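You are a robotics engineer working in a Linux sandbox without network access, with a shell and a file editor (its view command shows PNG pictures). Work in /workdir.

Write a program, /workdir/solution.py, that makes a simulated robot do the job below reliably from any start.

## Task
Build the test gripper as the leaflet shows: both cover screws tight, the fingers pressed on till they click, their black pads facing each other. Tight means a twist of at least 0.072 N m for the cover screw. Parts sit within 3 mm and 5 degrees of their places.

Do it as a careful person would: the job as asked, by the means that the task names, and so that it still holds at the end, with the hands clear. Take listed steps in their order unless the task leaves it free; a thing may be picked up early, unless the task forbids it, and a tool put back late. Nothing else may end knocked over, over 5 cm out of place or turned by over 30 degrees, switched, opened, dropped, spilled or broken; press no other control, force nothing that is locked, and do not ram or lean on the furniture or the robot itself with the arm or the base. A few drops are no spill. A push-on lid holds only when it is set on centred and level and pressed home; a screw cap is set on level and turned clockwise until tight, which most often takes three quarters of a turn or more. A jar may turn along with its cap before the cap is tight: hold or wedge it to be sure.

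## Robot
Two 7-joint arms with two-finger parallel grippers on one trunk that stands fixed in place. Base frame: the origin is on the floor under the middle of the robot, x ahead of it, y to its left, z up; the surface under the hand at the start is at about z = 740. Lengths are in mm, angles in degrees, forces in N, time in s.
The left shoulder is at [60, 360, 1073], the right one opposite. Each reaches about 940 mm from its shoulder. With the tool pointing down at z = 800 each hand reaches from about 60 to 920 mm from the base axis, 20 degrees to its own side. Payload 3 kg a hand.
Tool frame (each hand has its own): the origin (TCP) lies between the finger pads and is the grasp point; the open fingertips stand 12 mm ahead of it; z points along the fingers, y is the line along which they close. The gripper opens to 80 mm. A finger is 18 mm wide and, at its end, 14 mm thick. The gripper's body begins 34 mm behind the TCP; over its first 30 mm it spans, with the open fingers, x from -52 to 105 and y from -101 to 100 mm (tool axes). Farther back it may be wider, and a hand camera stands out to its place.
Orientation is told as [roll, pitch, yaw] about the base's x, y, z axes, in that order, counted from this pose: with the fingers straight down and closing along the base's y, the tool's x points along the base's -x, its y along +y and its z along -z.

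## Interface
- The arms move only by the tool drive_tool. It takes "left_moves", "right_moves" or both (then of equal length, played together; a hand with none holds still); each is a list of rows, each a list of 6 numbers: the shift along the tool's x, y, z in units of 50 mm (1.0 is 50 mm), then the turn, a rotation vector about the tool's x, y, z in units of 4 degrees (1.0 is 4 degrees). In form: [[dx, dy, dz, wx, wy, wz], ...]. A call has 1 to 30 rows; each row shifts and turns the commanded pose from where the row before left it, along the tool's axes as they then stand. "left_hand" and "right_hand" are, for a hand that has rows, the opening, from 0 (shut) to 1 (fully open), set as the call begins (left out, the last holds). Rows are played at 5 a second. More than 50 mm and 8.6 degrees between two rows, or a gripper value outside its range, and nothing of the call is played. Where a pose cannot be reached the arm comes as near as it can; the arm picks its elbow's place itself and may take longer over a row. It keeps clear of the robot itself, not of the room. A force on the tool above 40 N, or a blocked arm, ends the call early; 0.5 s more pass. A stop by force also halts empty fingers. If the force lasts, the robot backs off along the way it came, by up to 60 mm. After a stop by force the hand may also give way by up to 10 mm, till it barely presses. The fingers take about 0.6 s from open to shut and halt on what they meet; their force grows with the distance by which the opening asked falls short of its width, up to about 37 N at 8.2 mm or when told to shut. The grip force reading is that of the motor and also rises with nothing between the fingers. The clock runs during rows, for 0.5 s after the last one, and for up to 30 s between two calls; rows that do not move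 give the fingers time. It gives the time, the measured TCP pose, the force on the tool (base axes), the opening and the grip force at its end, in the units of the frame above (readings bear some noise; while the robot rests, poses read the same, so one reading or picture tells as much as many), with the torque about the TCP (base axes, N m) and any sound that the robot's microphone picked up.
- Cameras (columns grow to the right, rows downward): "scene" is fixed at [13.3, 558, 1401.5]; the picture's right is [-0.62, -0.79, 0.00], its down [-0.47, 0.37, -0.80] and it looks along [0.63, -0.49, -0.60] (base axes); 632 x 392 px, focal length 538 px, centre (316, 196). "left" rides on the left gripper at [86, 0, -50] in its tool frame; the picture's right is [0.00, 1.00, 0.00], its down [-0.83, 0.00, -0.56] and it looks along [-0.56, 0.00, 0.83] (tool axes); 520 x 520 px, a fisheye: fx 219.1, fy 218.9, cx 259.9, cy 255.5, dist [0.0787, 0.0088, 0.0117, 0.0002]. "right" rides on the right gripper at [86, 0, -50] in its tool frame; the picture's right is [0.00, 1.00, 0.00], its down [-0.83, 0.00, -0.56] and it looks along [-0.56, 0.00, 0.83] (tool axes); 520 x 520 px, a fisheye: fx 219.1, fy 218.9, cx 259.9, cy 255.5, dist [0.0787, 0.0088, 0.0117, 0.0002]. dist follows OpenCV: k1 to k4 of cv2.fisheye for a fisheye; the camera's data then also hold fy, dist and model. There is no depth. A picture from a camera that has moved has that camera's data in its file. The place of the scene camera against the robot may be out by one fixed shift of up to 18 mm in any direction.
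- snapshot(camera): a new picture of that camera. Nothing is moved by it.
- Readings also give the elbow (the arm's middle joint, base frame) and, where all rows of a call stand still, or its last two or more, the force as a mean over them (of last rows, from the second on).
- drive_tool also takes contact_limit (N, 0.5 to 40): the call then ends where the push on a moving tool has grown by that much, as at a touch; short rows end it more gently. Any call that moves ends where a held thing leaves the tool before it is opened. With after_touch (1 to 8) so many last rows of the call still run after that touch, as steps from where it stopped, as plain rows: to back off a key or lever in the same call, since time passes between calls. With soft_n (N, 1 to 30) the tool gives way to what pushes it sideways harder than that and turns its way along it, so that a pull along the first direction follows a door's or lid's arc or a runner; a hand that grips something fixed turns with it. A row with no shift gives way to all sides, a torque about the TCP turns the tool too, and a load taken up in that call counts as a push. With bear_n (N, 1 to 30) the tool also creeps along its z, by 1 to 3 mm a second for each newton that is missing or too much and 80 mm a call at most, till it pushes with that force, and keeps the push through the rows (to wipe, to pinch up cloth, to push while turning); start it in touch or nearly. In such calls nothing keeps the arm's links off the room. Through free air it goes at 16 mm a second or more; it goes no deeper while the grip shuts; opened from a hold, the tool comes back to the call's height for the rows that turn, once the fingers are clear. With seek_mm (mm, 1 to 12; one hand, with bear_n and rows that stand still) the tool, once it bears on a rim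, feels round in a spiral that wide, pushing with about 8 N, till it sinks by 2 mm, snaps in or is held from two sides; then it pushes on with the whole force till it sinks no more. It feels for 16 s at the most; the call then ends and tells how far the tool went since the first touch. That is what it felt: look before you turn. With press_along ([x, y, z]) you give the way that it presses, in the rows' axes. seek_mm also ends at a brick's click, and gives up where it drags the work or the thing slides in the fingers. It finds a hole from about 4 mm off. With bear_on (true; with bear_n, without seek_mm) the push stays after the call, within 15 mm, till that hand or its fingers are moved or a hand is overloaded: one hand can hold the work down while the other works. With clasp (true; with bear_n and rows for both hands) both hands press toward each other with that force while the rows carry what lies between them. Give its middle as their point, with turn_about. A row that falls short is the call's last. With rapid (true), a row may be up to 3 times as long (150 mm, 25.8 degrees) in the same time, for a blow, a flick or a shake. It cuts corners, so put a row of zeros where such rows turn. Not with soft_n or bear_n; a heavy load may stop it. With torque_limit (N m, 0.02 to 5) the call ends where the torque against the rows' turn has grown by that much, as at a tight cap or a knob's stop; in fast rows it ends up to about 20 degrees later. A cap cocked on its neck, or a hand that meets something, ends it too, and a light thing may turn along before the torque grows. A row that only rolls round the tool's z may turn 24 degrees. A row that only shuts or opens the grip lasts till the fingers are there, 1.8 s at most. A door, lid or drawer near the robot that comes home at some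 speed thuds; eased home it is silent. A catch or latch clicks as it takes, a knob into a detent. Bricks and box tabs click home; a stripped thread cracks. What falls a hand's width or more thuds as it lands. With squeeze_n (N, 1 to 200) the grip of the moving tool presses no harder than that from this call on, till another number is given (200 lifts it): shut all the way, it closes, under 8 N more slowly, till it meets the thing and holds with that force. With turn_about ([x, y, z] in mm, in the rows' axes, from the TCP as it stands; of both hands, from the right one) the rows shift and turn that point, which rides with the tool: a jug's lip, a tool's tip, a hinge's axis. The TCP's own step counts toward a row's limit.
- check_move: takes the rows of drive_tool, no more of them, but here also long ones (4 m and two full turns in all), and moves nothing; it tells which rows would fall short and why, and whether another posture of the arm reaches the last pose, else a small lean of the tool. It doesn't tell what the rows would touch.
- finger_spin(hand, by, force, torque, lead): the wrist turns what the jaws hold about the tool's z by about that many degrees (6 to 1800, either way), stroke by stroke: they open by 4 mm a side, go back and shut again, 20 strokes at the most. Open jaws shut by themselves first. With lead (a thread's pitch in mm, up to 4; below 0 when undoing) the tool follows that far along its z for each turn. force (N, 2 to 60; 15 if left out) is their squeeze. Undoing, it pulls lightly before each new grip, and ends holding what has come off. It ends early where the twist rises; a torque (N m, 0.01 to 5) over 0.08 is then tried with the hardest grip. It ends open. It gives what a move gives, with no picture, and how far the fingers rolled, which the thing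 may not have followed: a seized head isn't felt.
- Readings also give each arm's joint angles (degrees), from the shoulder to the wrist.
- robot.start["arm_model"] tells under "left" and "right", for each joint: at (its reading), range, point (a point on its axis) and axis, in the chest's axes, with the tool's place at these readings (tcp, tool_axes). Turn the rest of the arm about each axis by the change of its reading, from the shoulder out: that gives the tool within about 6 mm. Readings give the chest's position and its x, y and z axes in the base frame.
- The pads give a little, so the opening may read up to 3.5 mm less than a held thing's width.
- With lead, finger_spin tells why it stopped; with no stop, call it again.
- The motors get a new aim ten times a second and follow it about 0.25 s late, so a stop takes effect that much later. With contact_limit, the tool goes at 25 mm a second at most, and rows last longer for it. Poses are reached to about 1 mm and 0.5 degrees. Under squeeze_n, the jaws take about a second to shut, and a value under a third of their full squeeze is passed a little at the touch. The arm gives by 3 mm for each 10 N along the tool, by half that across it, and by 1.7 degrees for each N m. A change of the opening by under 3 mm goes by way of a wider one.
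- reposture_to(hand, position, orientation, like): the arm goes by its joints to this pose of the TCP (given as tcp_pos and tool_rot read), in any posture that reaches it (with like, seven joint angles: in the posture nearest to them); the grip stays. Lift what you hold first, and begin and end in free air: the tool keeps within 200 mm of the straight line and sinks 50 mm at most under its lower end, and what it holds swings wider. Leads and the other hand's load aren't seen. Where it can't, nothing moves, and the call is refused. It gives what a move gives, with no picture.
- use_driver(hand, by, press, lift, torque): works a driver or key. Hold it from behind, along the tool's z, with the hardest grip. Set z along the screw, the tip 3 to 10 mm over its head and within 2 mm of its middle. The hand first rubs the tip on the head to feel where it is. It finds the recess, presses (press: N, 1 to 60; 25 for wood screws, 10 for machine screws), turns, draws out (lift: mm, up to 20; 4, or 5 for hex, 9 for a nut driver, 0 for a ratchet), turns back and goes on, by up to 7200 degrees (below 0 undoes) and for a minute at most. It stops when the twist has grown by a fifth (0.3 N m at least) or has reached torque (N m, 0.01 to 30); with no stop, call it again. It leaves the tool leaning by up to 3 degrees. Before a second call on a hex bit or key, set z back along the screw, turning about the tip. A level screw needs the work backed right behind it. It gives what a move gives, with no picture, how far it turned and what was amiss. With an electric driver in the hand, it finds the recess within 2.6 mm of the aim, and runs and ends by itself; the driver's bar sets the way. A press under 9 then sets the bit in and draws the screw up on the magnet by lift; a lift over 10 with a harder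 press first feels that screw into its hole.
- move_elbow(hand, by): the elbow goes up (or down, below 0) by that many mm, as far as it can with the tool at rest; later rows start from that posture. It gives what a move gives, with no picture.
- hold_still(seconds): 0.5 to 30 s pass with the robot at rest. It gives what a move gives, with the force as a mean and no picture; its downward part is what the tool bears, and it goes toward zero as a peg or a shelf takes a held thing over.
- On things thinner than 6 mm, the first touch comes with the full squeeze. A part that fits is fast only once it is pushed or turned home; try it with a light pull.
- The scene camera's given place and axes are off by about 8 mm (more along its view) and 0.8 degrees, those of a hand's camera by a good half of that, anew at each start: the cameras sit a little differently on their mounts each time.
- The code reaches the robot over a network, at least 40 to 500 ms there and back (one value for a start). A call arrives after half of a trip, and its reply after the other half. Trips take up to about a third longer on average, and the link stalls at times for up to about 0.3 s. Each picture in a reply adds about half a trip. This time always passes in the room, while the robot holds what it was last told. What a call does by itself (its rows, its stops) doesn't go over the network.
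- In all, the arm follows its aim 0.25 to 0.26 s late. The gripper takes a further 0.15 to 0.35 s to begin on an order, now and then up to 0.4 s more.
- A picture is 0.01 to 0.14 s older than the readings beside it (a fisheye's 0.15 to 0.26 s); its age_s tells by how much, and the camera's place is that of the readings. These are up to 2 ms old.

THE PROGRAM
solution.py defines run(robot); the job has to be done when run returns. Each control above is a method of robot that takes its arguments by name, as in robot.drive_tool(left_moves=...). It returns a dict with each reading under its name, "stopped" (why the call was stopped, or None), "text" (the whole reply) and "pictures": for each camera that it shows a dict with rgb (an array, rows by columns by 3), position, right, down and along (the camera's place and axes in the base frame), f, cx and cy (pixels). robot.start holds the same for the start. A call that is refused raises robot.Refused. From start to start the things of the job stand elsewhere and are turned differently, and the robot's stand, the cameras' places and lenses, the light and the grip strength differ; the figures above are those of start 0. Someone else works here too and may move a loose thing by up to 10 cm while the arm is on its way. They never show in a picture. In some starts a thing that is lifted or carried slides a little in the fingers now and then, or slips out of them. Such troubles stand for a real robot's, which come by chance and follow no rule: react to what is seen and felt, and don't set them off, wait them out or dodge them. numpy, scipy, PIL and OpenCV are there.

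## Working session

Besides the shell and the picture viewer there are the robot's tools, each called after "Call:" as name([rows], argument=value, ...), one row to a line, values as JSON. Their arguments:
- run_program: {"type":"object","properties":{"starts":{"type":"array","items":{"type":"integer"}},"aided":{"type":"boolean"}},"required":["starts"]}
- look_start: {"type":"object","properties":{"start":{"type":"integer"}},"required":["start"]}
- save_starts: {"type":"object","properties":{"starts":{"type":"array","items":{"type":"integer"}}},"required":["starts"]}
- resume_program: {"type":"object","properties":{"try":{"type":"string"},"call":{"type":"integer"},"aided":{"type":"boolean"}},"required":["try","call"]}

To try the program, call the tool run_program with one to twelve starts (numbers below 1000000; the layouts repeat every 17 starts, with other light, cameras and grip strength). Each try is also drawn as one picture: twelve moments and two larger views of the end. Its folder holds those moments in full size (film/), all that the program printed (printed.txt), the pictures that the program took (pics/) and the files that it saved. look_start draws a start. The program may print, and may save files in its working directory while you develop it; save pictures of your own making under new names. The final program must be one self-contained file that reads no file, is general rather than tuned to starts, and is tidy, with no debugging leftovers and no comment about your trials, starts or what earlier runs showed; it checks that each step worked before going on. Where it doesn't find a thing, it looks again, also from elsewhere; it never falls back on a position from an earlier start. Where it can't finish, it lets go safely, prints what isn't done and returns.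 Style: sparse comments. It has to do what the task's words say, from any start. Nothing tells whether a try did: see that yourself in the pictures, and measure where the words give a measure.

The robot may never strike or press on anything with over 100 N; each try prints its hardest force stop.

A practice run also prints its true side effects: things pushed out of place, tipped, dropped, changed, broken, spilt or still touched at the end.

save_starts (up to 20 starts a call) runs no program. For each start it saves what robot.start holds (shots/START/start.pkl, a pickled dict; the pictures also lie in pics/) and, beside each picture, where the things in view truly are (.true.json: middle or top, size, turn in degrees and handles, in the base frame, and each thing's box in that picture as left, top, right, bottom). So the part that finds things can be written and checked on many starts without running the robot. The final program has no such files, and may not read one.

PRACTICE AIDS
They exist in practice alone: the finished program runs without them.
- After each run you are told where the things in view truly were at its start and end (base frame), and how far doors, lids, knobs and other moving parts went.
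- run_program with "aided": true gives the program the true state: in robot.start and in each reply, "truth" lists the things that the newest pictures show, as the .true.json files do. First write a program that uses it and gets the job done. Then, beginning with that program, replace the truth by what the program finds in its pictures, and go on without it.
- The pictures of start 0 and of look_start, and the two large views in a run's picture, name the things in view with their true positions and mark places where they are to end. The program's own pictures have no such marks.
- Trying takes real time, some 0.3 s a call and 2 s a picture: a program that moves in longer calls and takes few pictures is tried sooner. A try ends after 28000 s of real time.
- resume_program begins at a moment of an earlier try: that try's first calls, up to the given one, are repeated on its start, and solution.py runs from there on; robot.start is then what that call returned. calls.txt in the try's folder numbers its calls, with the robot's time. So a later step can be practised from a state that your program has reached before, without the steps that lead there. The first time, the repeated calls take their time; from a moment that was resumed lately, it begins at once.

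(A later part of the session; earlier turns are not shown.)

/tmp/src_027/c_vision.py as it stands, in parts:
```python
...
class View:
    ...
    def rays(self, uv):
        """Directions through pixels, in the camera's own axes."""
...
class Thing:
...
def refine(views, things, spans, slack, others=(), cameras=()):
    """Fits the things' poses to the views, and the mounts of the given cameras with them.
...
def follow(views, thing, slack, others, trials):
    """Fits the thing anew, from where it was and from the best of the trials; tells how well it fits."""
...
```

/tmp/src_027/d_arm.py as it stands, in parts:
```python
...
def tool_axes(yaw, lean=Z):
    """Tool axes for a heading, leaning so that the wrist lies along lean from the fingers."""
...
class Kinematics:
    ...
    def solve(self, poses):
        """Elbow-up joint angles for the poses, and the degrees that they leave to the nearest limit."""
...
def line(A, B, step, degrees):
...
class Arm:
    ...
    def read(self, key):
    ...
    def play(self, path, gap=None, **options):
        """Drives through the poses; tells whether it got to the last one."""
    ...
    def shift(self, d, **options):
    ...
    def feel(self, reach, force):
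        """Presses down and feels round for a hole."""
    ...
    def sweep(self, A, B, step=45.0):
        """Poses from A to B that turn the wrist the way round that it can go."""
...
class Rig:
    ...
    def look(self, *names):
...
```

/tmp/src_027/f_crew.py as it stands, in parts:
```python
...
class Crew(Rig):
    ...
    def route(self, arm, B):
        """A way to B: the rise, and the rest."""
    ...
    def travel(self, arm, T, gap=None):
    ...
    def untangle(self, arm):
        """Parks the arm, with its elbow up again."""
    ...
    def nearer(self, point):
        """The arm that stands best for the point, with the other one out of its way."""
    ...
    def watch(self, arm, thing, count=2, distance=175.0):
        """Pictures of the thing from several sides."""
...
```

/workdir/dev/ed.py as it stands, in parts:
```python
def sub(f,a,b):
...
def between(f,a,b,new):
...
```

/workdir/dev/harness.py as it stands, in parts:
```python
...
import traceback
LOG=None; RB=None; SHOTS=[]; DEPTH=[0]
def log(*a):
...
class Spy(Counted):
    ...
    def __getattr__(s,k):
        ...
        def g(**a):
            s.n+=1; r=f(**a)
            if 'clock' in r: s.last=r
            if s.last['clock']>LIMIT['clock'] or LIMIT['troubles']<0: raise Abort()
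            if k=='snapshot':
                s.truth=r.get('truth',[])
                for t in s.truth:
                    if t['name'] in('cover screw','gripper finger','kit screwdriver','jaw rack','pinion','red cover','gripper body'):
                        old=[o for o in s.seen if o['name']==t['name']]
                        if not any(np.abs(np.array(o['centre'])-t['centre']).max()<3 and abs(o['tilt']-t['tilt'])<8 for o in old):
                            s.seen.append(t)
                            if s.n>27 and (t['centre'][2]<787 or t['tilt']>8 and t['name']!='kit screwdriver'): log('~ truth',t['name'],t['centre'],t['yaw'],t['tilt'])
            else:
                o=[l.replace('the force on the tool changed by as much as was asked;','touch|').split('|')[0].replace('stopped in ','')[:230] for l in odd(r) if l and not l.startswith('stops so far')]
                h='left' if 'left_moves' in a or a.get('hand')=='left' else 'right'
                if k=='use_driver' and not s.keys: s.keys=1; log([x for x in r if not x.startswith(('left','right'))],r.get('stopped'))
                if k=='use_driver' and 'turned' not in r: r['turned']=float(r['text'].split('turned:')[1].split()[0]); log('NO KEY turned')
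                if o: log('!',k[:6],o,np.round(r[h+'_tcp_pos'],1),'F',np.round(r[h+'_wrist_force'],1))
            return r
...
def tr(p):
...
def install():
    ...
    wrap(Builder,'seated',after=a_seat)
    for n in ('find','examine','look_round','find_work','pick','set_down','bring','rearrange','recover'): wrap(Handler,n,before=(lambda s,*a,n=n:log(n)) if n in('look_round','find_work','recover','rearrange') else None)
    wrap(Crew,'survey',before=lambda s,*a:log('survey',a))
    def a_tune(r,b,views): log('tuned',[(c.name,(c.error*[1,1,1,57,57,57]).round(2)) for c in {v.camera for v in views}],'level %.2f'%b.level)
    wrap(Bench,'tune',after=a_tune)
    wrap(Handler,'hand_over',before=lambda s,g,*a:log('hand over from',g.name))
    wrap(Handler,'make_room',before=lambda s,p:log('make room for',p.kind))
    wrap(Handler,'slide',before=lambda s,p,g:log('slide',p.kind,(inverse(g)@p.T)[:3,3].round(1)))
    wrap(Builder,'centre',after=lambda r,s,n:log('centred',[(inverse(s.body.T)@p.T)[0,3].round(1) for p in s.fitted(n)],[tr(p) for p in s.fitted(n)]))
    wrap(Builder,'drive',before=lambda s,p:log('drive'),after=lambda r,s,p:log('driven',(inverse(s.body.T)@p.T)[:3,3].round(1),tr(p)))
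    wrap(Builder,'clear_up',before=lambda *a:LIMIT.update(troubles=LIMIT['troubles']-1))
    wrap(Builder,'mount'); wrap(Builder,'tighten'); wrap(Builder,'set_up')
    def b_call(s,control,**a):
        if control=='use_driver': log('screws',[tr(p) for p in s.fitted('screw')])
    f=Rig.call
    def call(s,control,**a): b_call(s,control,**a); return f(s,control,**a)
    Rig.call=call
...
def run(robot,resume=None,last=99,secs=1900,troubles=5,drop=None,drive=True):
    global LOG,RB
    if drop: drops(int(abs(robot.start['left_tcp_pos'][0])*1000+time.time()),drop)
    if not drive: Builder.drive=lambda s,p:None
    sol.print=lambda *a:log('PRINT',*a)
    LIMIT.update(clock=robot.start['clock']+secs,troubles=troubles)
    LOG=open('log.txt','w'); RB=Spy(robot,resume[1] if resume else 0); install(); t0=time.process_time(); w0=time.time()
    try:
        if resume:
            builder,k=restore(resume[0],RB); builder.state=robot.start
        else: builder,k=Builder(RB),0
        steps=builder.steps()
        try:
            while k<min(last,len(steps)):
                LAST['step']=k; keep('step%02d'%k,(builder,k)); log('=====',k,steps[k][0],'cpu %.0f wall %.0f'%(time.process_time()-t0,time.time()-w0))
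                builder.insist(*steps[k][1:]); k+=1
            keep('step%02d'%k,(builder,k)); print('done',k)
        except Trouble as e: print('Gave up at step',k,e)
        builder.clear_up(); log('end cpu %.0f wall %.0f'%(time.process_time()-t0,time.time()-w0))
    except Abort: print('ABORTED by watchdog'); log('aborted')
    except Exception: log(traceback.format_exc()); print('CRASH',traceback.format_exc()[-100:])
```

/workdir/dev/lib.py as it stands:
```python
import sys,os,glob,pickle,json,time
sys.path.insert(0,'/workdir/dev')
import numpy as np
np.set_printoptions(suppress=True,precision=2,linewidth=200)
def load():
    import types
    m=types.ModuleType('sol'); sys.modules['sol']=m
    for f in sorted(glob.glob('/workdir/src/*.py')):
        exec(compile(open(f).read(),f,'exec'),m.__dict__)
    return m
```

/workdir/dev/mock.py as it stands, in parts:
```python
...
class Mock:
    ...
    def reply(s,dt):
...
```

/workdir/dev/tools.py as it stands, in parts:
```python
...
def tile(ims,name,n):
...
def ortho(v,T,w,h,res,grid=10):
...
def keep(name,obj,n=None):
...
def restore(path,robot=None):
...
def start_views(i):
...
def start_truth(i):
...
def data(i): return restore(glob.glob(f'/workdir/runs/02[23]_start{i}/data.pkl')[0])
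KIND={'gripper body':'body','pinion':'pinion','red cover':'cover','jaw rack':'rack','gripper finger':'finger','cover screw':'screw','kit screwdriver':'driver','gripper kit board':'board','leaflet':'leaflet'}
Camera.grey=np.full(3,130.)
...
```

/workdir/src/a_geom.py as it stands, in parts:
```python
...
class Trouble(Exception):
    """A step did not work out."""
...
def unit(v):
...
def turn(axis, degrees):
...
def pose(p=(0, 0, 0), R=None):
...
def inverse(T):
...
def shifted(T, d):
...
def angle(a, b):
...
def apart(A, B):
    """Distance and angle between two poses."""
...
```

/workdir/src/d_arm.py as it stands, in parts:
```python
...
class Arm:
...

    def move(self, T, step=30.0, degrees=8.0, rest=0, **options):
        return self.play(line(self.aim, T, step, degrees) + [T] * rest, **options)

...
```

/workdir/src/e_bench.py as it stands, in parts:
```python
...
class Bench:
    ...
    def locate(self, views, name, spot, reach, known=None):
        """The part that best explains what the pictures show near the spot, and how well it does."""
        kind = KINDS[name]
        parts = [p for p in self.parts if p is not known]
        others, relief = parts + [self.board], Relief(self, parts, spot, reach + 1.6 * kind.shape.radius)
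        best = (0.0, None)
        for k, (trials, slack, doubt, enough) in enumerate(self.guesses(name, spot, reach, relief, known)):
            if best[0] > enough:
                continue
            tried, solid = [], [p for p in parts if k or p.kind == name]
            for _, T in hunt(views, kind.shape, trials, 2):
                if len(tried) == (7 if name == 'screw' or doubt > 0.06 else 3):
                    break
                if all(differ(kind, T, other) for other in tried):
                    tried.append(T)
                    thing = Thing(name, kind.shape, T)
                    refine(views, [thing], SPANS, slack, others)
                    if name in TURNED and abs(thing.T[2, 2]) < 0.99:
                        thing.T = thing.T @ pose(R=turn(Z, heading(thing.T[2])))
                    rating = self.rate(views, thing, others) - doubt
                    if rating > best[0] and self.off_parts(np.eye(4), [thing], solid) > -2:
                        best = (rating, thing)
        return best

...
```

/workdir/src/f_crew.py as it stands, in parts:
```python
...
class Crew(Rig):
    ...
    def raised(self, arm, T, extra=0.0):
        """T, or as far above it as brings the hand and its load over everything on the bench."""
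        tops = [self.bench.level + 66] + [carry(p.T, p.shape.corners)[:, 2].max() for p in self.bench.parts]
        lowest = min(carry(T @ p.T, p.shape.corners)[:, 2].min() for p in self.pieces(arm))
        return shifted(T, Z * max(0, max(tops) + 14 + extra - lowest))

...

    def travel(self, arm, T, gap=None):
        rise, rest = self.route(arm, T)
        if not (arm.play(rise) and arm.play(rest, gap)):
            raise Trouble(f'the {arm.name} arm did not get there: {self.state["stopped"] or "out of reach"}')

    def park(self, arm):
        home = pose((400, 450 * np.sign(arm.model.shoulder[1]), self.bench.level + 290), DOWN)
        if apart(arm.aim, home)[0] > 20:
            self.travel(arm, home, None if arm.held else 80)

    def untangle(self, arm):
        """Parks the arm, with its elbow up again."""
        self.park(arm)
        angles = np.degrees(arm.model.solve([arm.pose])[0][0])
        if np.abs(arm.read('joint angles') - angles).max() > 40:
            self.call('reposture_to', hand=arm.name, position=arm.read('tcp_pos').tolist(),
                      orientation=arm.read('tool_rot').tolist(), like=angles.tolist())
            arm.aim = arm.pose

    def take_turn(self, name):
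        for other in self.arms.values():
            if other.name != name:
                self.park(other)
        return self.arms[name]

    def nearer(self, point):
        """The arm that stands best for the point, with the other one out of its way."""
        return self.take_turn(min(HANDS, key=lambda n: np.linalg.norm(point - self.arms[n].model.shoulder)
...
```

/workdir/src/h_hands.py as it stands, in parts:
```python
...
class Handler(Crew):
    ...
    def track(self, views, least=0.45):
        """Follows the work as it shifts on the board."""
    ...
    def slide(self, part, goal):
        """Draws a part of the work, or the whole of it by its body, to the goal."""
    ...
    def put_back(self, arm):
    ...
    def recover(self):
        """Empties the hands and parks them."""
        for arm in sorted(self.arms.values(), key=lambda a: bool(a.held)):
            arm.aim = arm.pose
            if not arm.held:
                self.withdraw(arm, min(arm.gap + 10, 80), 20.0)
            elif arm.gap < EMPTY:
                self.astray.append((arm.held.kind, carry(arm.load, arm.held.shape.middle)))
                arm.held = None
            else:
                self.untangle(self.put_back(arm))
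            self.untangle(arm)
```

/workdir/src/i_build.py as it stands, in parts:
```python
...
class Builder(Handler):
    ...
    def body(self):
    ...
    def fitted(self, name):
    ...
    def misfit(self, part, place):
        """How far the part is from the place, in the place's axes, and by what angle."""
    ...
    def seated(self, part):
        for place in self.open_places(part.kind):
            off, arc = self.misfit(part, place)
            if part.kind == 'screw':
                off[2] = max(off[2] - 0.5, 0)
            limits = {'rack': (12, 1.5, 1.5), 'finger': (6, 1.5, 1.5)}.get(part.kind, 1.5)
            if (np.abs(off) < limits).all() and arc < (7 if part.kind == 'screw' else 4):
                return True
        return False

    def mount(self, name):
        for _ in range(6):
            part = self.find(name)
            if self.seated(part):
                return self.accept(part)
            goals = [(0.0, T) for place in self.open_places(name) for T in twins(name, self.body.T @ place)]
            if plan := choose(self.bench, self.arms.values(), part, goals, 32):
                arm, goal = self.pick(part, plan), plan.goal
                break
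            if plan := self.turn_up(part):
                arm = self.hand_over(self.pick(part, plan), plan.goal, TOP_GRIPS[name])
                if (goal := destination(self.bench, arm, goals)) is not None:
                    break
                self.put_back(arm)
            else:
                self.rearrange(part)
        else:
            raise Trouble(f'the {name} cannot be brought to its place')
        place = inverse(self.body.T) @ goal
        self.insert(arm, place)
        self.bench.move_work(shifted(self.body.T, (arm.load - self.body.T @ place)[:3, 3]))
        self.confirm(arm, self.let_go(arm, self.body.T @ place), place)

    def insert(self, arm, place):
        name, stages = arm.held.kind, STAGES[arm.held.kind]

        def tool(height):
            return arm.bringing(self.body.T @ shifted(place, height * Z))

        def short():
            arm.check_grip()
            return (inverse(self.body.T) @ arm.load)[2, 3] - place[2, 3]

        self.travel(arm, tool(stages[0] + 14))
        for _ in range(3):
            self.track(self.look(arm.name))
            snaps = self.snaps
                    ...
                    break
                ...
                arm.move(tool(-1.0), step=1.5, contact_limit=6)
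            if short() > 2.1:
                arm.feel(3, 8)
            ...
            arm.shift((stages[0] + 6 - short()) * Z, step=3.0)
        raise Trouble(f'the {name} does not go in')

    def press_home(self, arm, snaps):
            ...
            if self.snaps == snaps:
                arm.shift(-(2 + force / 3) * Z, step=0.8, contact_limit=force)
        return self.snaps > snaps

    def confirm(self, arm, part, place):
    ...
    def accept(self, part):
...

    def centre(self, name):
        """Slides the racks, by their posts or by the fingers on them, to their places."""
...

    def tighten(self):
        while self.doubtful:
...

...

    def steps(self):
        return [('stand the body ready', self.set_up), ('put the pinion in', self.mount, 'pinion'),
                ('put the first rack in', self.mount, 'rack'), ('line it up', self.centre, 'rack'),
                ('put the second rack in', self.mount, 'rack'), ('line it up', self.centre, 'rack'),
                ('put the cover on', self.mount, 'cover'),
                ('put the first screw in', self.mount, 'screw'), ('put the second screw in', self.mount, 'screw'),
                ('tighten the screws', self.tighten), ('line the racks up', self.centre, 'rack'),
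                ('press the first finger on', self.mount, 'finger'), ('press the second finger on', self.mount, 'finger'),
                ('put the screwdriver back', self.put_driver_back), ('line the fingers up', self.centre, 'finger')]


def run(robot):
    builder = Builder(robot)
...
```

View /tmp/s.png

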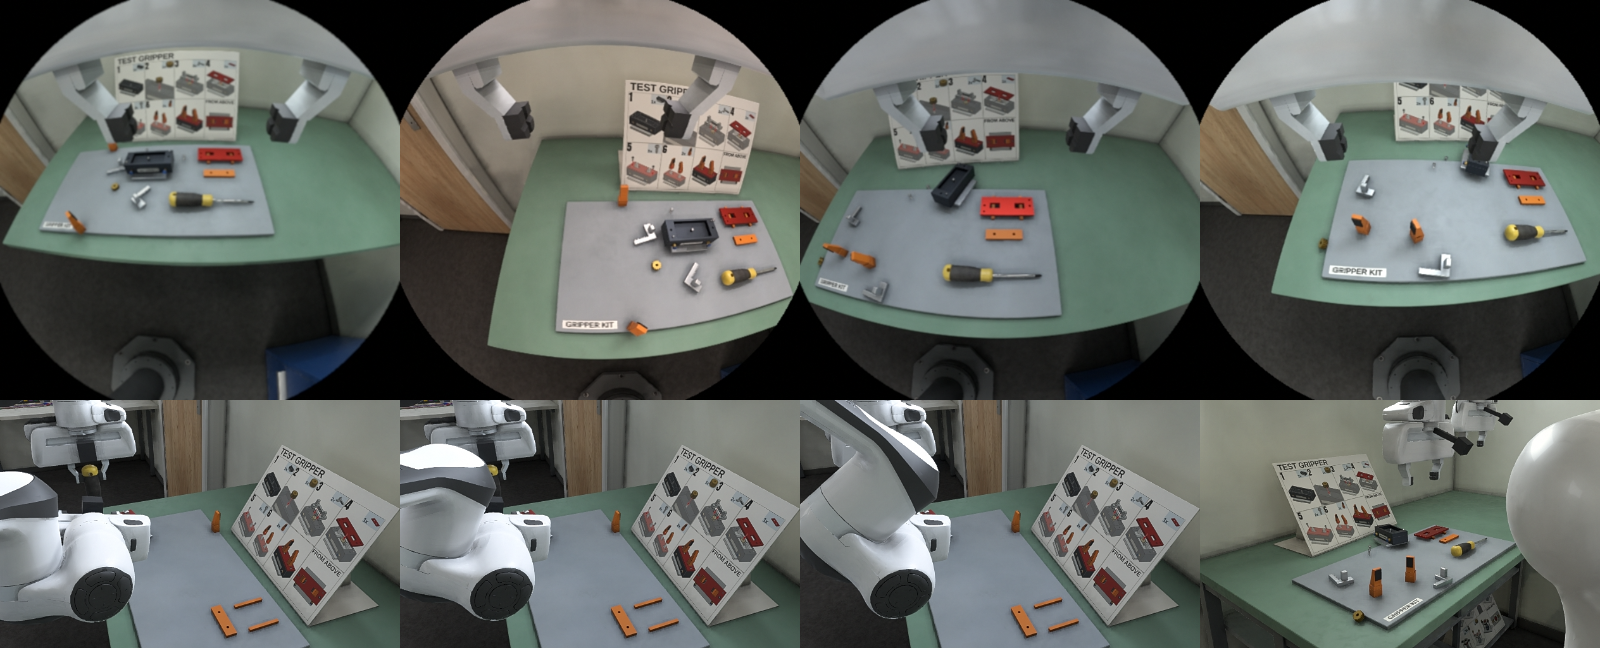

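```bash
cd /workdir/dev; cat > /tmp/j.py <<'E'
from tools import *
ims=[]
for i in range(17):
    rig,v=start_views(i); th=start_truth(i)
    b=[t for t in th if t['name']=='gripper kit board']
    T=pose((700,-100,740),turn(Z,-90))
    m=np.zeros((150,300,3),np.uint8)
    r=ortho(v['right'],T,1800,900,6,0); l=ortho(v['left'],T,1800,900,6,0)
    m=np.hstack([l[:,:130],r[:,130:]]).copy()
    for y in (-600,-700,-800,600,700):
        u=int(150-(y+100)/6); cv2.line(m,(u,0),(u,150),(255,0,0) if y!=-700 else (255,255,0),1)
    cv2.putText(m,'%d %s'%(i,b and np.array(b[0]['centre'][:2]).astype(int)),(2,12),0,.4,(0,0,255),1)
    ims.append(m)
tile(ims,'/tmp/s.png',5)
E
PYTHONPATH=.:$PYTHONPATH python /tmp/j.py
```

```text
(no output)
```

View /tmp/s.png

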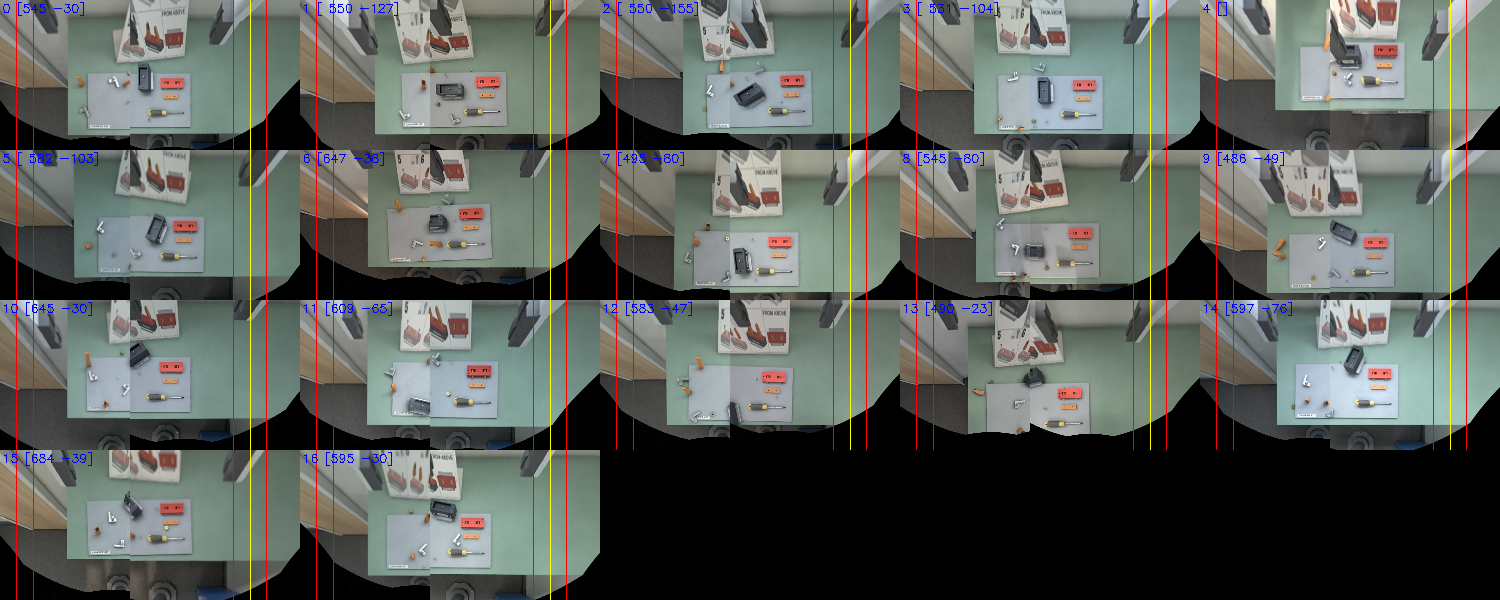

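```bash
cd /workdir; cat > solution.py <<'E'
import sys
sys.path.insert(0,'/workdir/dev')
from tools import *
def run(robot):
    rig=Rig(robot); out=[]
    for n,s in (('right',-1),('left',1)):
        a=rig.arms[n]
        for p in ((480,300*s,1150),(420,450*s,1150)):
            T=pose(p,tool_axes(90*s,unit(np.array([0.35,-0.35*s,1]))))
            T=pose(p,tool_axes(115*s))
            a.play(a.sweep(a.aim,T)); out+=rig.look(n)
    keep('room',out)
E
```

```text
(no output)
```

Call:
run_program(starts=[21,31], aided=true)

```text
start 21: the program ran to its end; ended at 15 s after 12 calls; force stops 0; side effects: none; picture: runs/030_start21/film.png
truly, at the start (base frame, mm): gripper body middle [756.0, -113.0, 776.0], turned -90.0 degrees; pinion middle [686.0, -21.0, 755.0], turned -105.0 degrees; red cover middle [808.0, -312.0, 761.0], turned -90.0 degrees; jaw rack middle [650.0, -115.0, 767.0], turned -42.0 degrees; jaw rack middle [765.0, 2.0, 767.0], turned 105.0 degrees; gripper finger middle [863.0, 45.0, 783.0], turned 0.0 degrees; cover screw middle [794.0, -206.0, 759.0], turned 95.0 degrees; gripper finger middle [559.0, 38.0, 783.0], turned -37.0 degrees; cover screw middle [830.0, -86.0, 759.0], turned -71.0 degrees; kit screwdriver middle [637.0, -284.0, 765.0], turned -90.0 degrees; gripper kit board middle [711.0, -113.0, 749.0], turned -90.0 degrees
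truly, at the end (base frame, mm): gripper body middle [756.0, -113.0, 776.0], turned -90.0 degrees; pinion middle [686.0, -21.0, 755.0], turned -105.0 degrees; red cover middle [808.0, -312.0, 761.0], turned -90.0 degrees; jaw rack middle [650.0, -115.0, 767.0], turned -42.0 degrees; jaw rack middle [765.0, 2.0, 767.0], turned 105.0 degrees; gripper finger middle [863.0, 45.0, 783.0], turned 0.0 degrees; cover screw middle [794.0, -206.0, 759.0], turned 95.0 degrees; gripper finger middle [559.0, 38.0, 783.0], turned -37.0 degrees; cover screw middle [830.0, -86.0, 759.0], turned -71.0 degrees

start 31: the program ran to its end; ended at 20 s after 12 calls; force stops 0; side effects: none; picture: runs/030_start31/film.png
truly, at the start (base frame, mm): gripper body middle [754.0, -136.0, 774.0], turned 158.0 degrees; pinion middle [509.0, 244.0, 750.0], turned -146.0 degrees; red cover middle [690.0, -277.0, 761.0], turned -91.0 degrees; jaw rack middle [656.0, 160.0, 767.0], turned -17.0 degrees; jaw rack middle [468.0, 20.0, 767.0], turned 81.0 degrees; gripper finger middle [526.0, 54.0, 783.0], turned 115.0 degrees; gripper finger middle [541.0, 159.0, 783.0], turned 167.0 degrees; cover screw middle [723.0, -6.0, 759.0], turned -33.0 degrees; kit screwdriver middle [521.0, -246.0, 765.0], turned -91.0 degrees; gripper kit board middle [597.0, -76.0, 749.0], turned -91.0 degrees
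truly, at the end (base frame, mm): gripper body middle [754.0, -136.0, 774.0], turned 158.0 degrees; pinion middle [509.0, 244.0, 750.0], turned -146.0 degrees; red cover middle [690.0, -277.0, 761.0], turned -91.0 degrees; jaw rack middle [656.0, 160.0, 767.0], turned -17.0 degrees; jaw rack middle [468.0, 20.0, 767.0], turned 81.0 degrees; gripper finger middle [526.0, 54.0, 783.0], turned 115.0 degrees; gripper finger middle [541.0, 159.0, 783.0], turned 167.0 degrees; cover screw middle [723.0, -6.0, 759.0], turned -33.0 degrees
```

```bash
cd /workdir/dev; cat > /tmp/j.py <<'E'
from tools import *
ims=[]
for s in (21,31):
    vs=restore(glob.glob(f'/workdir/runs/030_start{s}/room.pkl')[0])
    for v in vs: ims.append(cv2.resize((255*(v.rgb/255.)**.7).astype(np.uint8),(390,390))[::-1,::-1])
tile(ims,'/tmp/s.png',4)
E
PYTHONPATH=.:$PYTHONPATH python /tmp/j.py
```

```text
(no output)
```

View /tmp/s.png

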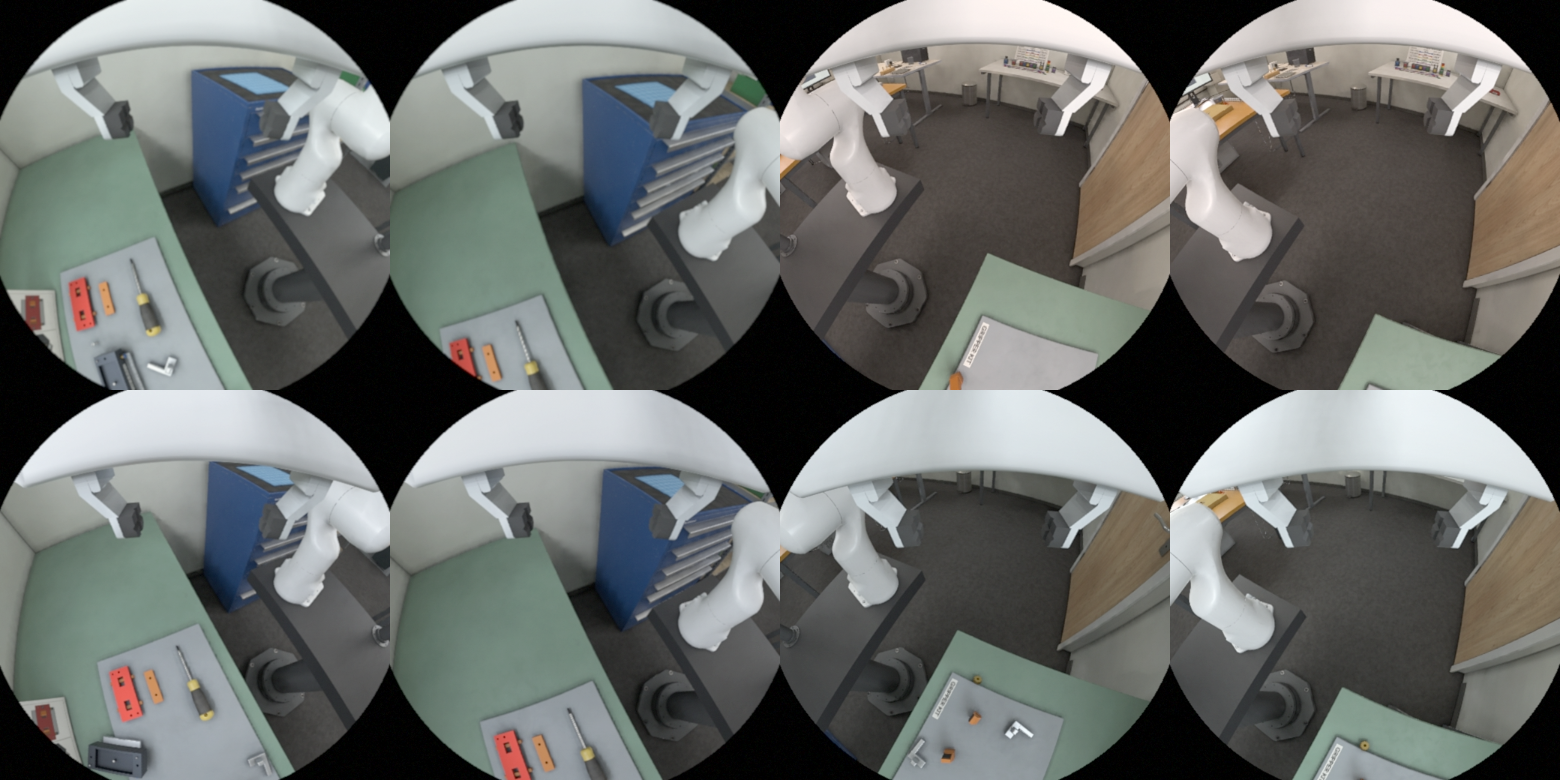

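```bash
cd /workdir/dev; cat > /tmp/j.py <<'E'
from tools import *
def ray(v,u,w): 
    uv=np.array([519-u*520/390,519-w*520/390]); return v.pose[:3,3],v.pose[:3,:3]@v.rays(uv)
def tri(rs):
    A=sum(np.eye(3)-np.outer(d,d) for o,d in rs); return np.linalg.solve(A,sum((np.eye(3)-np.outer(d,d))@o for o,d in rs))
for s,pts in ((21,[((222,226),(223,245)),((193,70),(193,78)),((243,104),(265,133))]),(31,[((230,221),(235,240))])):
    vs=restore(glob.glob(f'/workdir/runs/030_start{s}/room.pkl')[0])
    for a,b in pts:
        r=[ray(vs[0],*a),ray(vs[1],*b)]; print(s,tri(r).round(),[(o-d*o[2]/d[2]).round() for o,d in r])
E
PYTHONPATH=.:$PYTHONPATH python /tmp/j.py
```

```text
21 [  87. -621.  -16.] [array([  87., -613.,    0.]), array([  98., -620.,    0.])]
21 [   94. -1149.   955.] [array([-1566., -4761.,     0.]), array([-1296., -4189.,     0.])]
21 [ 190. -579. 1003.] [array([-1413., -2366.,     0.]), array([-1209., -1658.,     0.])]
31 [  22. -610.   47.] [array([   9., -627.,    0.]), array([  -2., -619.,    0.])]
```

```bash
cd /workdir/dev
cat ed.py; cat > /tmp/e.py <<'E'
from ed import *
sub('d_arm','''    def move(self, T, step''','''    def raise_elbow(self):
        """Brings the elbow back up; left to itself it swings out toward the furniture."""
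        sag = self.model.solve([self.aim])[2][0, 3, 2] - self.read('elbow')[2]
        if sag > 20:
            self.rig.call('move_elbow', hand=self.name, by=float(sag))

    def move(self, T, step''')
between('f_crew','    def travel(self','    def take_turn','''    def travel(self, arm, T, gap=None):
        rise, rest = self.route(arm, T)
        legs = [[]]
        for stop in rest:
            if len(legs[-1]) > 1 and angle(legs[-1][0][:3, 2], stop[:3, 2]) > 32:
                legs.append([])
            legs[-1].append(stop)
        going = arm.play(rise)
        for leg in legs:
            if going:
                arm.raise_elbow()
                going = arm.play(leg, gap)
        if not going:
            raise Trouble(f'the {arm.name} arm did not get there: {self.state["stopped"] or "out of reach"}')

    def park(self, arm):
        """Takes the arm aside, and unwinds its joints if they have wound up."""
        home = pose((520, 580 * np.sign(arm.model.shoulder[1]), self.bench.level + 290), DOWN)
        if apart(arm.aim, home)[0] > 20:
            self.travel(arm, home, None if arm.held else 80)
        angles = np.degrees(arm.model.solve([arm.pose])[0][0])
        if not arm.held and np.abs(arm.read('joint angles') - angles).max() > 75:
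            self.call('reposture_to', hand=arm.name, position=arm.read('tcp_pos').tolist(),
                      orientation=arm.read('tool_rot').tolist(), like=angles.tolist())
            arm.aim = arm.pose

''')
sub('f_crew',"max(tops) + 14 + extra","max(tops) + (30 if arm.held else 14) + extra")
sub('h_hands',"self.untangle(self.put_back(arm))\n            self.untangle(arm)","self.park(self.put_back(arm))\n            self.park(arm)")
sub('e_bench',"""                    refine(views, [thing], SPANS, slack, others)
                    if name in TURNED""","""                    for _ in range(3 if tumbled else 1):
                        refine(views, [thing], SPANS, slack, others)
                    if name in TURNED""")
sub('e_bench',"tried, solid = [], [p for p in parts if k or p.kind == name]","tried, solid, tumbled = [], [p for p in parts if k or p.kind == name], doubt > 0.06")
sub('e_bench',"name == 'screw' or doubt > 0.06 else","name == 'screw' or tumbled else")
sub('i_build',"limits = {'rack': (12, 1.5, 1.5), 'finger': (6, 1.5, 1.5)}.get(part.kind, 1.5)","limits = (12 if part.kind in SLIDING else 1.5, 1.5, 1.5)")
sub('i_build',"""                return self.accept(part)
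            goals""","""                return self.accept(part)
            if name == 'finger':
                self.centre()
            goals""")
sub('i_build',"tool(stages[0] + 14))","tool(stages[0] + 24))")
between('i_build',"            if short() > 2.1:","        raise Trouble(f'the {name} does not go in')","""            if short() > 2.1 and self.snaps == snaps:
                arm.feel(3, 8)
            if name == 'screw' and 2.1 < short() < 5:
                arm.feel(2, 8)
            if name == 'finger' and short() < NEARLY_IN[name]:
                self.press_home(arm, snaps)
            if self.snaps > snaps if name == 'finger' else short() < NEARLY_IN[name]:
                return
            arm.shift(max(stages[0] + 6 - short(), 10) * Z, step=3.0)
""")
sub('i_build',"""contact_limit=force)
        return self.snaps > snaps
""","""contact_limit=force)
""")
between('i_build',"    def centre(self, name):","    def tighten",'''    def centre(self):
        """Slides the racks, by their posts or by the fingers on them, to their places."""
        fingers = self.fitted('finger')
        parts = fingers + [rack for rack in self.fitted('rack') if all(apart(rack.T, p.T)[1] > 90 for p in fingers)]
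        places = {p: min(PLACES[p.kind], key=lambda T: apart(self.body.T @ T, p.T)[1]) for p in parts}
        for _ in range(4):
            views = self.watch(self.nearer(self.body.middle), Thing('work', COVER, shifted(self.body.T, 10 * Z)), 3, 190.0)
            self.track(views)
            for part, place in places.items():
                trials = [(self.body.T @ place, np.arange(-18, 19, 1.5)[:, None] * part.T[:3, 0])]
                follow(views, part, (4, 4, 0.3, 0.3, 0.3, 0.3), self.scenery, trials)
                part.T = self.body.T @ place @ pose(self.misfit(part, place)[0] * X)
            astray = [part for part, place in places.items() if apart(part.T, self.body.T @ place)[0] > 1.3]
            if not astray:
                return
            for part in astray:
                self.slide(part, self.body.T @ places[part])
        raise Trouble('a rack does not stay in its place')

''')
between('i_build',"    def steps(self):","def run(robot)","""    def steps(self):
        return [('stand the body ready', self.set_up), ('put the pinion in', self.mount, 'pinion'),
                ('put the first rack in', self.mount, 'rack'), ('line it up', self.centre),
                ('put the second rack in', self.mount, 'rack'), ('line it up', self.centre),
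                ('put the cover on', self.mount, 'cover'),
                ('put the first screw in', self.mount, 'screw'), ('put the second screw in', self.mount, 'screw'),
                ('tighten the screws', self.tighten),
                ('press the first finger on', self.mount, 'finger'), ('press the second finger on', self.mount, 'finger'),
                ('put the screwdriver back', self.put_driver_back), ('line the fingers up', self.centre)]


""")
E
PYTHONPATH=.:$PYTHONPATH python /tmp/e.py
python - <<'E'
s=open('harness.py').read()
s=s.replace("""after=lambda r,s,n:log('centred',[(inverse(s.body.T)@p.T)[0,3].round(1) for p in s.fitted(n)],[tr(p) for p in s.fitted(n)]))""","""after=lambda r,s:log('centred',[(p.kind,float((inverse(s.body.T)@p.T)[0,3].round(1)),tr(p)[:22]) for p in s.fitted('rack')+s.fitted('finger')]))""")
s=s.replace("not l.startswith('stops so far')","not l.startswith(('stops so far','hardest press'))")
s=s.replace("""                if k=='use_driver' and not s.keys: s.keys=1; log([x for x in r if not x.startswith(('left','right'))],r.get('stopped'))
                if k=='use_driver' and 'turned' not in r: r['turned']=float(r['text'].split('turned:')[1].split()[0]); log('NO KEY turned')
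""","""                if h+'_elbow' in r:
                    e=r[h+'_elbow']; ELB.append((s.n,k,h,*e,*r[h+'_joint angles']))
                    if k=='reposture_to' or abs(e[1])>520 and e[2]<1260: log('elbow',k,h,e,r[h+'_joint angles'])
""")
s=s.replace("LOG=None;","ELB=[]; LOG=None;")
s=s.replace("    except Abort: print('ABORTED by watchdog'); log('aborted')\n    except Exception: log(traceback.format_exc()); print('CRASH',traceback.format_exc()[-100:])","    except Abort: print('ABORTED by watchdog'); log('aborted')\n    except Exception: log(traceback.format_exc()); print('CRASH',traceback.format_exc()[-100:])\n    keep('elbows',ELB)")
open('harness.py','w').write(s)
E
cat mock.py; tail -3 harness.py
```

```text
def sub(f,a,b):
    f='/workdir/'+f; s=open(f).read(); assert s.count(a)==1,(f,a,s.count(a)); open(f,'w').write(s.replace(a,b))
def between(f,a,b,new):
    f='/workdir/'+f; s=open(f).read(); assert s.count(a)==1,(f,a,s.count(a)); i=s.index(a); j=s.index(b,i) if b else len(s); open(f,'w').write(s[:i]+new+s[j:])
from tools import *
class Mock:
    class Refused(Exception): pass
    def __init__(s,i):
        s.start=pickle.load(open(f'/workdir/shots/{i}/start.pkl','rb')); s.state=dict(s.start); s.truth=start_truth(i); s.calls=0
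        s.T={h:pose(s.start[h+'_tcp_pos'],DOWN) for h in HANDS}
    def reply(s,dt):
        s.calls+=1; s.state=dict(s.state,clock=s.state['clock']+dt,stopped=None,text='',truth=s.truth)
        for h,T in s.T.items():
            s.state[h+'_tcp_pos']=T[:3,3].tolist(); s.state[h+'_tool_rot']=Rotation.from_matrix(T[:3,:3]@DOWN).as_euler('xyz',degrees=True).tolist()
        return s.state
    def drive_tool(s,**k):
        for h in HANDS:
            rows=k.get(h+'_moves')
            if rows:
                n=len(rows); assert n<=30
                for r in np.array(rows):
                    assert np.linalg.norm(r[:3])<=1.0001 and (np.linalg.norm(r[3:])*4<=8.6 or np.abs(r[:5]).max()<1e-6),r
                    s.T[h]=nudged(s.T[h],np.r_[r[:3]*50,np.radians(r[3:]*4)])
                if h+'_hand' in k: s.state[h+'_finger_gap']=80*k[h+'_hand']
        return s.reply(.2*n+.7)
    def hold_still(s,seconds): return s.reply(seconds+.2)
    def snapshot(s,camera): return s.reply(.3)
    except Abort: print('ABORTED by watchdog'); log('aborted')
    except Exception: log(traceback.format_exc()); print('CRASH',traceback.format_exc()[-100:])
    keep('elbows',ELB)Traceback (most recent call last):
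  File "/tmp/e.py", line 2, in <module>
    sub('d_arm','''    def move(self, T, step''','''    def raise_elbow(self):
    ~~~^^^^^^^^^^^^^^^^^^^^^^^^^^^^^^^^^^^^^^^^^^^^^^^^^^^^^^^^^^^^^^^^^^^^^^^
            """Brings the elbow back up; left to itself it swings out toward the furniture."""
            ^^^^^^^^^^^^^^^^^^^^^^^^^^^^^^^^^^^^^^^^^^^^^^^^^^^^^^^^^^^^^^^^^^^^^^^^^^^^^^^^^^
    ...<3 lines>...
    
    
        def move(self, T, step''')
        ^^^^^^^^^^^^^^^^^^^^^^^^^^
  File "/workdir/dev/ed.py", line 2, in sub
    f='/workdir/'+f; s=open(f).read(); assert s.count(a)==1,(f,a,s.count(a)); open(f,'w').write(s.replace(a,b))
                       ~~~~^^^
FileNotFoundError: [Errno 2] No such file or directory: '/workdir/d_arm'
```

```bash
cd /workdir/dev; sed -i "s#f='/workdir/'+f;#f='/workdir/'+(f if '.' in f else 'src/'+f+'.py');#" ed.py; PYTHONPATH=.:$PYTHONPATH python /tmp/e.py && python -c "import harness" && cat > ../solution.py <<'E'
import sys
sys.path.insert(0,'/workdir/dev')
import harness
def run(robot): harness.run(robot,secs=3000,troubles=7,drop=('pinion','rack','cover','screw','finger','screwdriver','body'),drive=False)
E
```

```text
(no output)
```

Call:
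run_program(starts=[40,41,44,45,49,50], aided=true)

```text
start 40: the program ran to its end; ended at 1455 s after 616 calls; force stops 0; side effects: none; picture: runs/031_start40/film.png
truly, at the start (base frame, mm): gripper body middle [692.0, -37.0, 776.0], turned -88.0 degrees; pinion middle [495.0, 58.0, 755.0], turned -28.0 degrees; red cover middle [750.0, -235.0, 761.0], turned -88.0 degrees; jaw rack middle [579.0, 96.0, 767.0], turned -112.0 degrees; jaw rack middle [842.0, -95.0, 759.0], turned 59.0 degrees; gripper finger middle [578.0, -55.0, 783.0], turned 129.0 degrees; gripper finger middle [793.0, 201.0, 783.0], turned 64.0 degrees; kit screwdriver middle [579.0, -212.0, 765.0], turned -88.0 degrees; gripper kit board middle [647.0, -39.0, 749.0], turned -88.0 degrees
truly, at the end (base frame, mm): gripper body middle [666.0, 4.0, 776.0], turned -30.0 degrees; pinion middle [666.0, 4.0, 789.0], turned 47.0 degrees; red cover middle [750.0, -235.0, 761.0], turned -88.0 degrees; jaw rack middle [654.0, 10.0, 801.0], turned -31.0 degrees; jaw rack middle [687.0, -1.0, 813.0], turned 123.0 degrees; gripper finger middle [578.0, -55.0, 783.0], turned 129.0 degrees; cover screw middle [783.0, -58.0, 759.0], turned -137.0 degrees; gripper finger middle [793.0, 201.0, 783.0], turned 64.0 degrees; cover screw middle [720.0, -143.0, 759.0], turned -65.0 degrees
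Gave up at step 4 the rack does not go in

start 41: the program ran to its end; ended at 2505 s after 1462 calls; force stops 0; side effects: none; picture: runs/031_start41/film.png
truly, at the start (base frame, mm): gripper body middle [471.0, -71.0, 776.0], turned 6.0 degrees; pinion middle [608.0, 41.0, 755.0], turned 25.0 degrees; red cover middle [590.0, -280.0, 761.0], turned -90.0 degrees; jaw rack middle [392.0, 44.0, 767.0], turned 116.0 degrees; jaw rack middle [499.0, 257.0, 757.0], turned -22.0 degrees; gripper finger middle [582.0, 210.0, 783.0], turned -12.0 degrees; cover screw middle [371.0, -139.0, 759.0], turned -132.0 degrees; gripper finger middle [672.0, 150.0, 773.0], turned 172.0 degrees; cover screw middle [606.0, -119.0, 759.0], turned 145.0 degrees; kit screwdriver middle [420.0, -250.0, 765.0], turned -90.0 degrees; gripper kit board middle [495.0, -80.0, 749.0], turned -90.0 degrees; leaflet middle [850.0, -81.0, 873.0], turned -88.0 degrees
truly, at the end (base frame, mm): gripper body middle [495.0, -59.0, 776.0], turned 0.0 degrees; pinion middle [459.0, -66.0, 793.0], turned -176.0 degrees; red cover middle [590.0, -280.0, 761.0], turned -90.0 degrees; jaw rack middle [392.0, 44.0, 767.0], turned 116.0 degrees; jaw rack middle [499.0, 257.0, 757.0], turned -22.0 degrees; gripper finger middle [582.0, 210.0, 783.0], turned -12.0 degrees; cover screw middle [371.0, -139.0, 759.0], turned -132.0 degrees; gripper finger middle [672.0, 150.0, 773.0], turned 172.0 degrees; cover screw middle [606.0, -119.0, 759.0], turned 145.0 degrees; gripper kit board middle [495.0, -80.0, 749.0], turned -90.0 degrees; leaflet middle [850.0, -81.0, 873.0], turned -88.0 degrees; kit screwdriver middle [420.0, -250.0, 765.0], turned -90.0 degrees
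Gave up at step 1 the pinion cannot be found
ABORTED by watchdog

start 44: the program ran to its end; ended at 3002 s after 1510 calls; force stops 0; side effects: grip driver on the floor; picture: runs/031_start44/film.png
truly, at the start (base frame, mm): gripper body middle [797.0, -43.0, 776.0], turned 124.0 degrees; pinion middle [836.0, 66.0, 745.0], turned -159.0 degrees; red cover middle [740.0, -230.0, 761.0], turned -90.0 degrees; jaw rack middle [690.0, 240.0, 767.0], turned 12.0 degrees; jaw rack middle [606.0, 58.0, 767.0], turned 140.0 degrees; gripper finger middle [519.0, 164.0, 783.0], turned 125.0 degrees; cover screw middle [704.0, -48.0, 759.0], turned -19.0 degrees; gripper finger middle [753.0, 264.0, 783.0], turned 19.0 degrees; cover screw middle [674.0, 96.0, 759.0], turned 93.0 degrees; kit screwdriver middle [570.0, -200.0, 765.0], turned -90.0 degrees; gripper kit board middle [645.0, -30.0, 749.0], turned -90.0 degrees
truly, at the end (base frame, mm): gripper body middle [554.0, -15.0, 776.0], turned 151.0 degrees; red cover middle [554.0, -15.0, 799.0], turned -29.0 degrees; gripper finger middle [589.0, 97.0, 783.0], turned 173.0 degrees; gripper finger middle [753.0, 264.0, 783.0], turned 19.0 degrees; gripper kit board middle [645.0, -30.0, 749.0], turned -90.0 degrees; leaflet middle [1006.0, -58.0, 873.0], turned -85.0 degrees
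ABORTED by watchdog

start 45: the program ran to its end; ended at 3007 s after 1624 calls; force stops 0; side effects: none; picture: runs/031_start45/film.png
truly, at the start (base frame, mm): gripper body middle [507.0, 86.0, 776.0], turned -103.0 degrees; pinion middle [578.0, -97.0, 755.0], turned -65.0 degrees; red cover middle [701.0, -266.0, 761.0], turned -91.0 degrees; jaw rack middle [715.0, 262.0, 764.0], turned 65.0 degrees; jaw rack middle [769.0, -41.0, 767.0], turned -40.0 degrees; gripper finger middle [766.0, 30.0, 783.0], turned 179.0 degrees; gripper finger middle [606.0, 234.0, 783.0], turned 73.0 degrees; cover screw middle [590.0, 11.0, 759.0], turned -36.0 degrees; kit screwdriver middle [532.0, -234.0, 765.0], turned -91.0 degrees; gripper kit board middle [609.0, -65.0, 749.0], turned -91.0 degrees
truly, at the end (base frame, mm): gripper body middle [490.0, -1.0, 776.0], turned -90.0 degrees; pinion middle [489.0, -1.0, 789.0], turned -63.0 degrees; red cover middle [701.0, -266.0, 761.0], turned -91.0 degrees; jaw rack middle [715.0, 262.0, 764.0], turned 65.0 degrees; jaw rack middle [564.0, -40.0, 755.0], turned -13.0 degrees; gripper finger middle [766.0, 30.0, 783.0], turned 179.0 degrees; cover screw middle [757.0, -112.0, 759.0], turned 176.0 degrees; gripper finger middle [606.0, 234.0, 783.0], turned 73.0 degrees; cover screw middle [583.0, 3.0, 753.0], turned -36.0 degrees; gripper kit board middle [609.0, -65.0, 749.0], turned -91.0 degrees; kit screwdriver middle [530.0, -169.0, 765.0], turned 45.0 degrees; leaflet middle [938.0, -13.0, 873.0], turned -91.0 degrees
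ABORTED by watchdog

start 49: the program ran to its end; ended at 2502 s after 1754 calls; force stops 0; side effects: grip driver on the floor; picture: runs/031_start49/film.png
truly, at the start (base frame, mm): gripper body middle [791.0, -5.0, 776.0], turned -135.0 degrees; pinion middle [676.0, -207.0, 755.0], turned 168.0 degrees; red cover middle [785.0, -237.0, 761.0], turned -88.0 degrees; jaw rack middle [734.0, 125.0, 767.0], turned 5.0 degrees; jaw rack middle [584.0, 87.0, 767.0], turned 85.0 degrees; gripper finger middle [628.0, -12.0, 783.0], turned 64.0 degrees; cover screw middle [783.0, -150.0, 759.0], turned -139.0 degrees; gripper finger middle [645.0, 207.0, 783.0], turned -136.0 degrees; cover screw middle [626.0, -56.0, 759.0], turned -108.0 degrees; gripper kit board middle [684.0, -39.0, 749.0], turned -88.0 degrees; kit screwdriver middle [614.0, -211.0, 765.0], turned -88.0 degrees
truly, at the end (base frame, mm): gripper body middle [716.0, 50.0, 776.0], turned -31.0 degrees; red cover middle [716.0, 50.0, 799.0], turned -32.0 degrees; jaw rack middle [703.0, 58.0, 801.0], turned -31.0 degrees; jaw rack middle [729.0, 42.0, 801.0], turned 148.0 degrees; gripper finger middle [628.0, -12.0, 783.0], turned 64.0 degrees; cover screw middle [765.0, 21.0, 802.0], turned -18.0 degrees; gripper finger middle [645.0, 207.0, 783.0], turned -136.0 degrees; cover screw middle [667.0, 80.0, 802.0], turned -91.0 degrees; gripper kit board middle [684.0, -39.0, 749.0], turned -88.0 degrees; leaflet middle [1065.0, -73.0, 873.0], turned -94.0 degrees
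ABORTED by watchdog

start 50: the program ran to its end; ended at 1838 s after 1027 calls; force stops 0; side effects: none; picture: runs/031_start50/film.png
truly, at the start (base frame, mm): gripper body middle [752.0, -71.0, 774.0], turned -103.0 degrees; pinion middle [778.0, 135.0, 745.0], turned -129.0 degrees; red cover middle [690.0, -230.0, 761.0], turned -90.0 degrees; jaw rack middle [548.0, 58.0, 767.0], turned -44.0 degrees; jaw rack middle [594.0, -152.0, 767.0], turned -39.0 degrees; gripper finger middle [508.0, 125.0, 783.0], turned -57.0 degrees; cover screw middle [445.0, 60.0, 759.0], turned 160.0 degrees; gripper finger middle [715.0, 45.0, 783.0], turned -146.0 degrees; cover screw middle [483.0, -15.0, 759.0], turned 34.0 degrees; kit screwdriver middle [520.0, -200.0, 765.0], turned -90.0 degrees; gripper kit board middle [595.0, -30.0, 749.0], turned -90.0 degrees; leaflet middle [948.0, 45.0, 873.0], turned -95.0 degrees
truly, at the end (base frame, mm): gripper body middle [581.0, -24.0, 776.0], turned 180.0 degrees; red cover middle [581.0, -23.0, 799.0], turned 180.0 degrees; jaw rack middle [566.0, -24.0, 801.0], turned 0.0 degrees; gripper finger middle [548.0, -24.0, 836.0], turned 0.0 degrees; cover screw middle [638.0, -24.0, 802.0], turned 76.0 degrees; gripper finger middle [614.0, -23.0, 836.0], turned -180.0 degrees; cover screw middle [524.0, -24.0, 802.0], turned 13.0 degrees
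done 14
```

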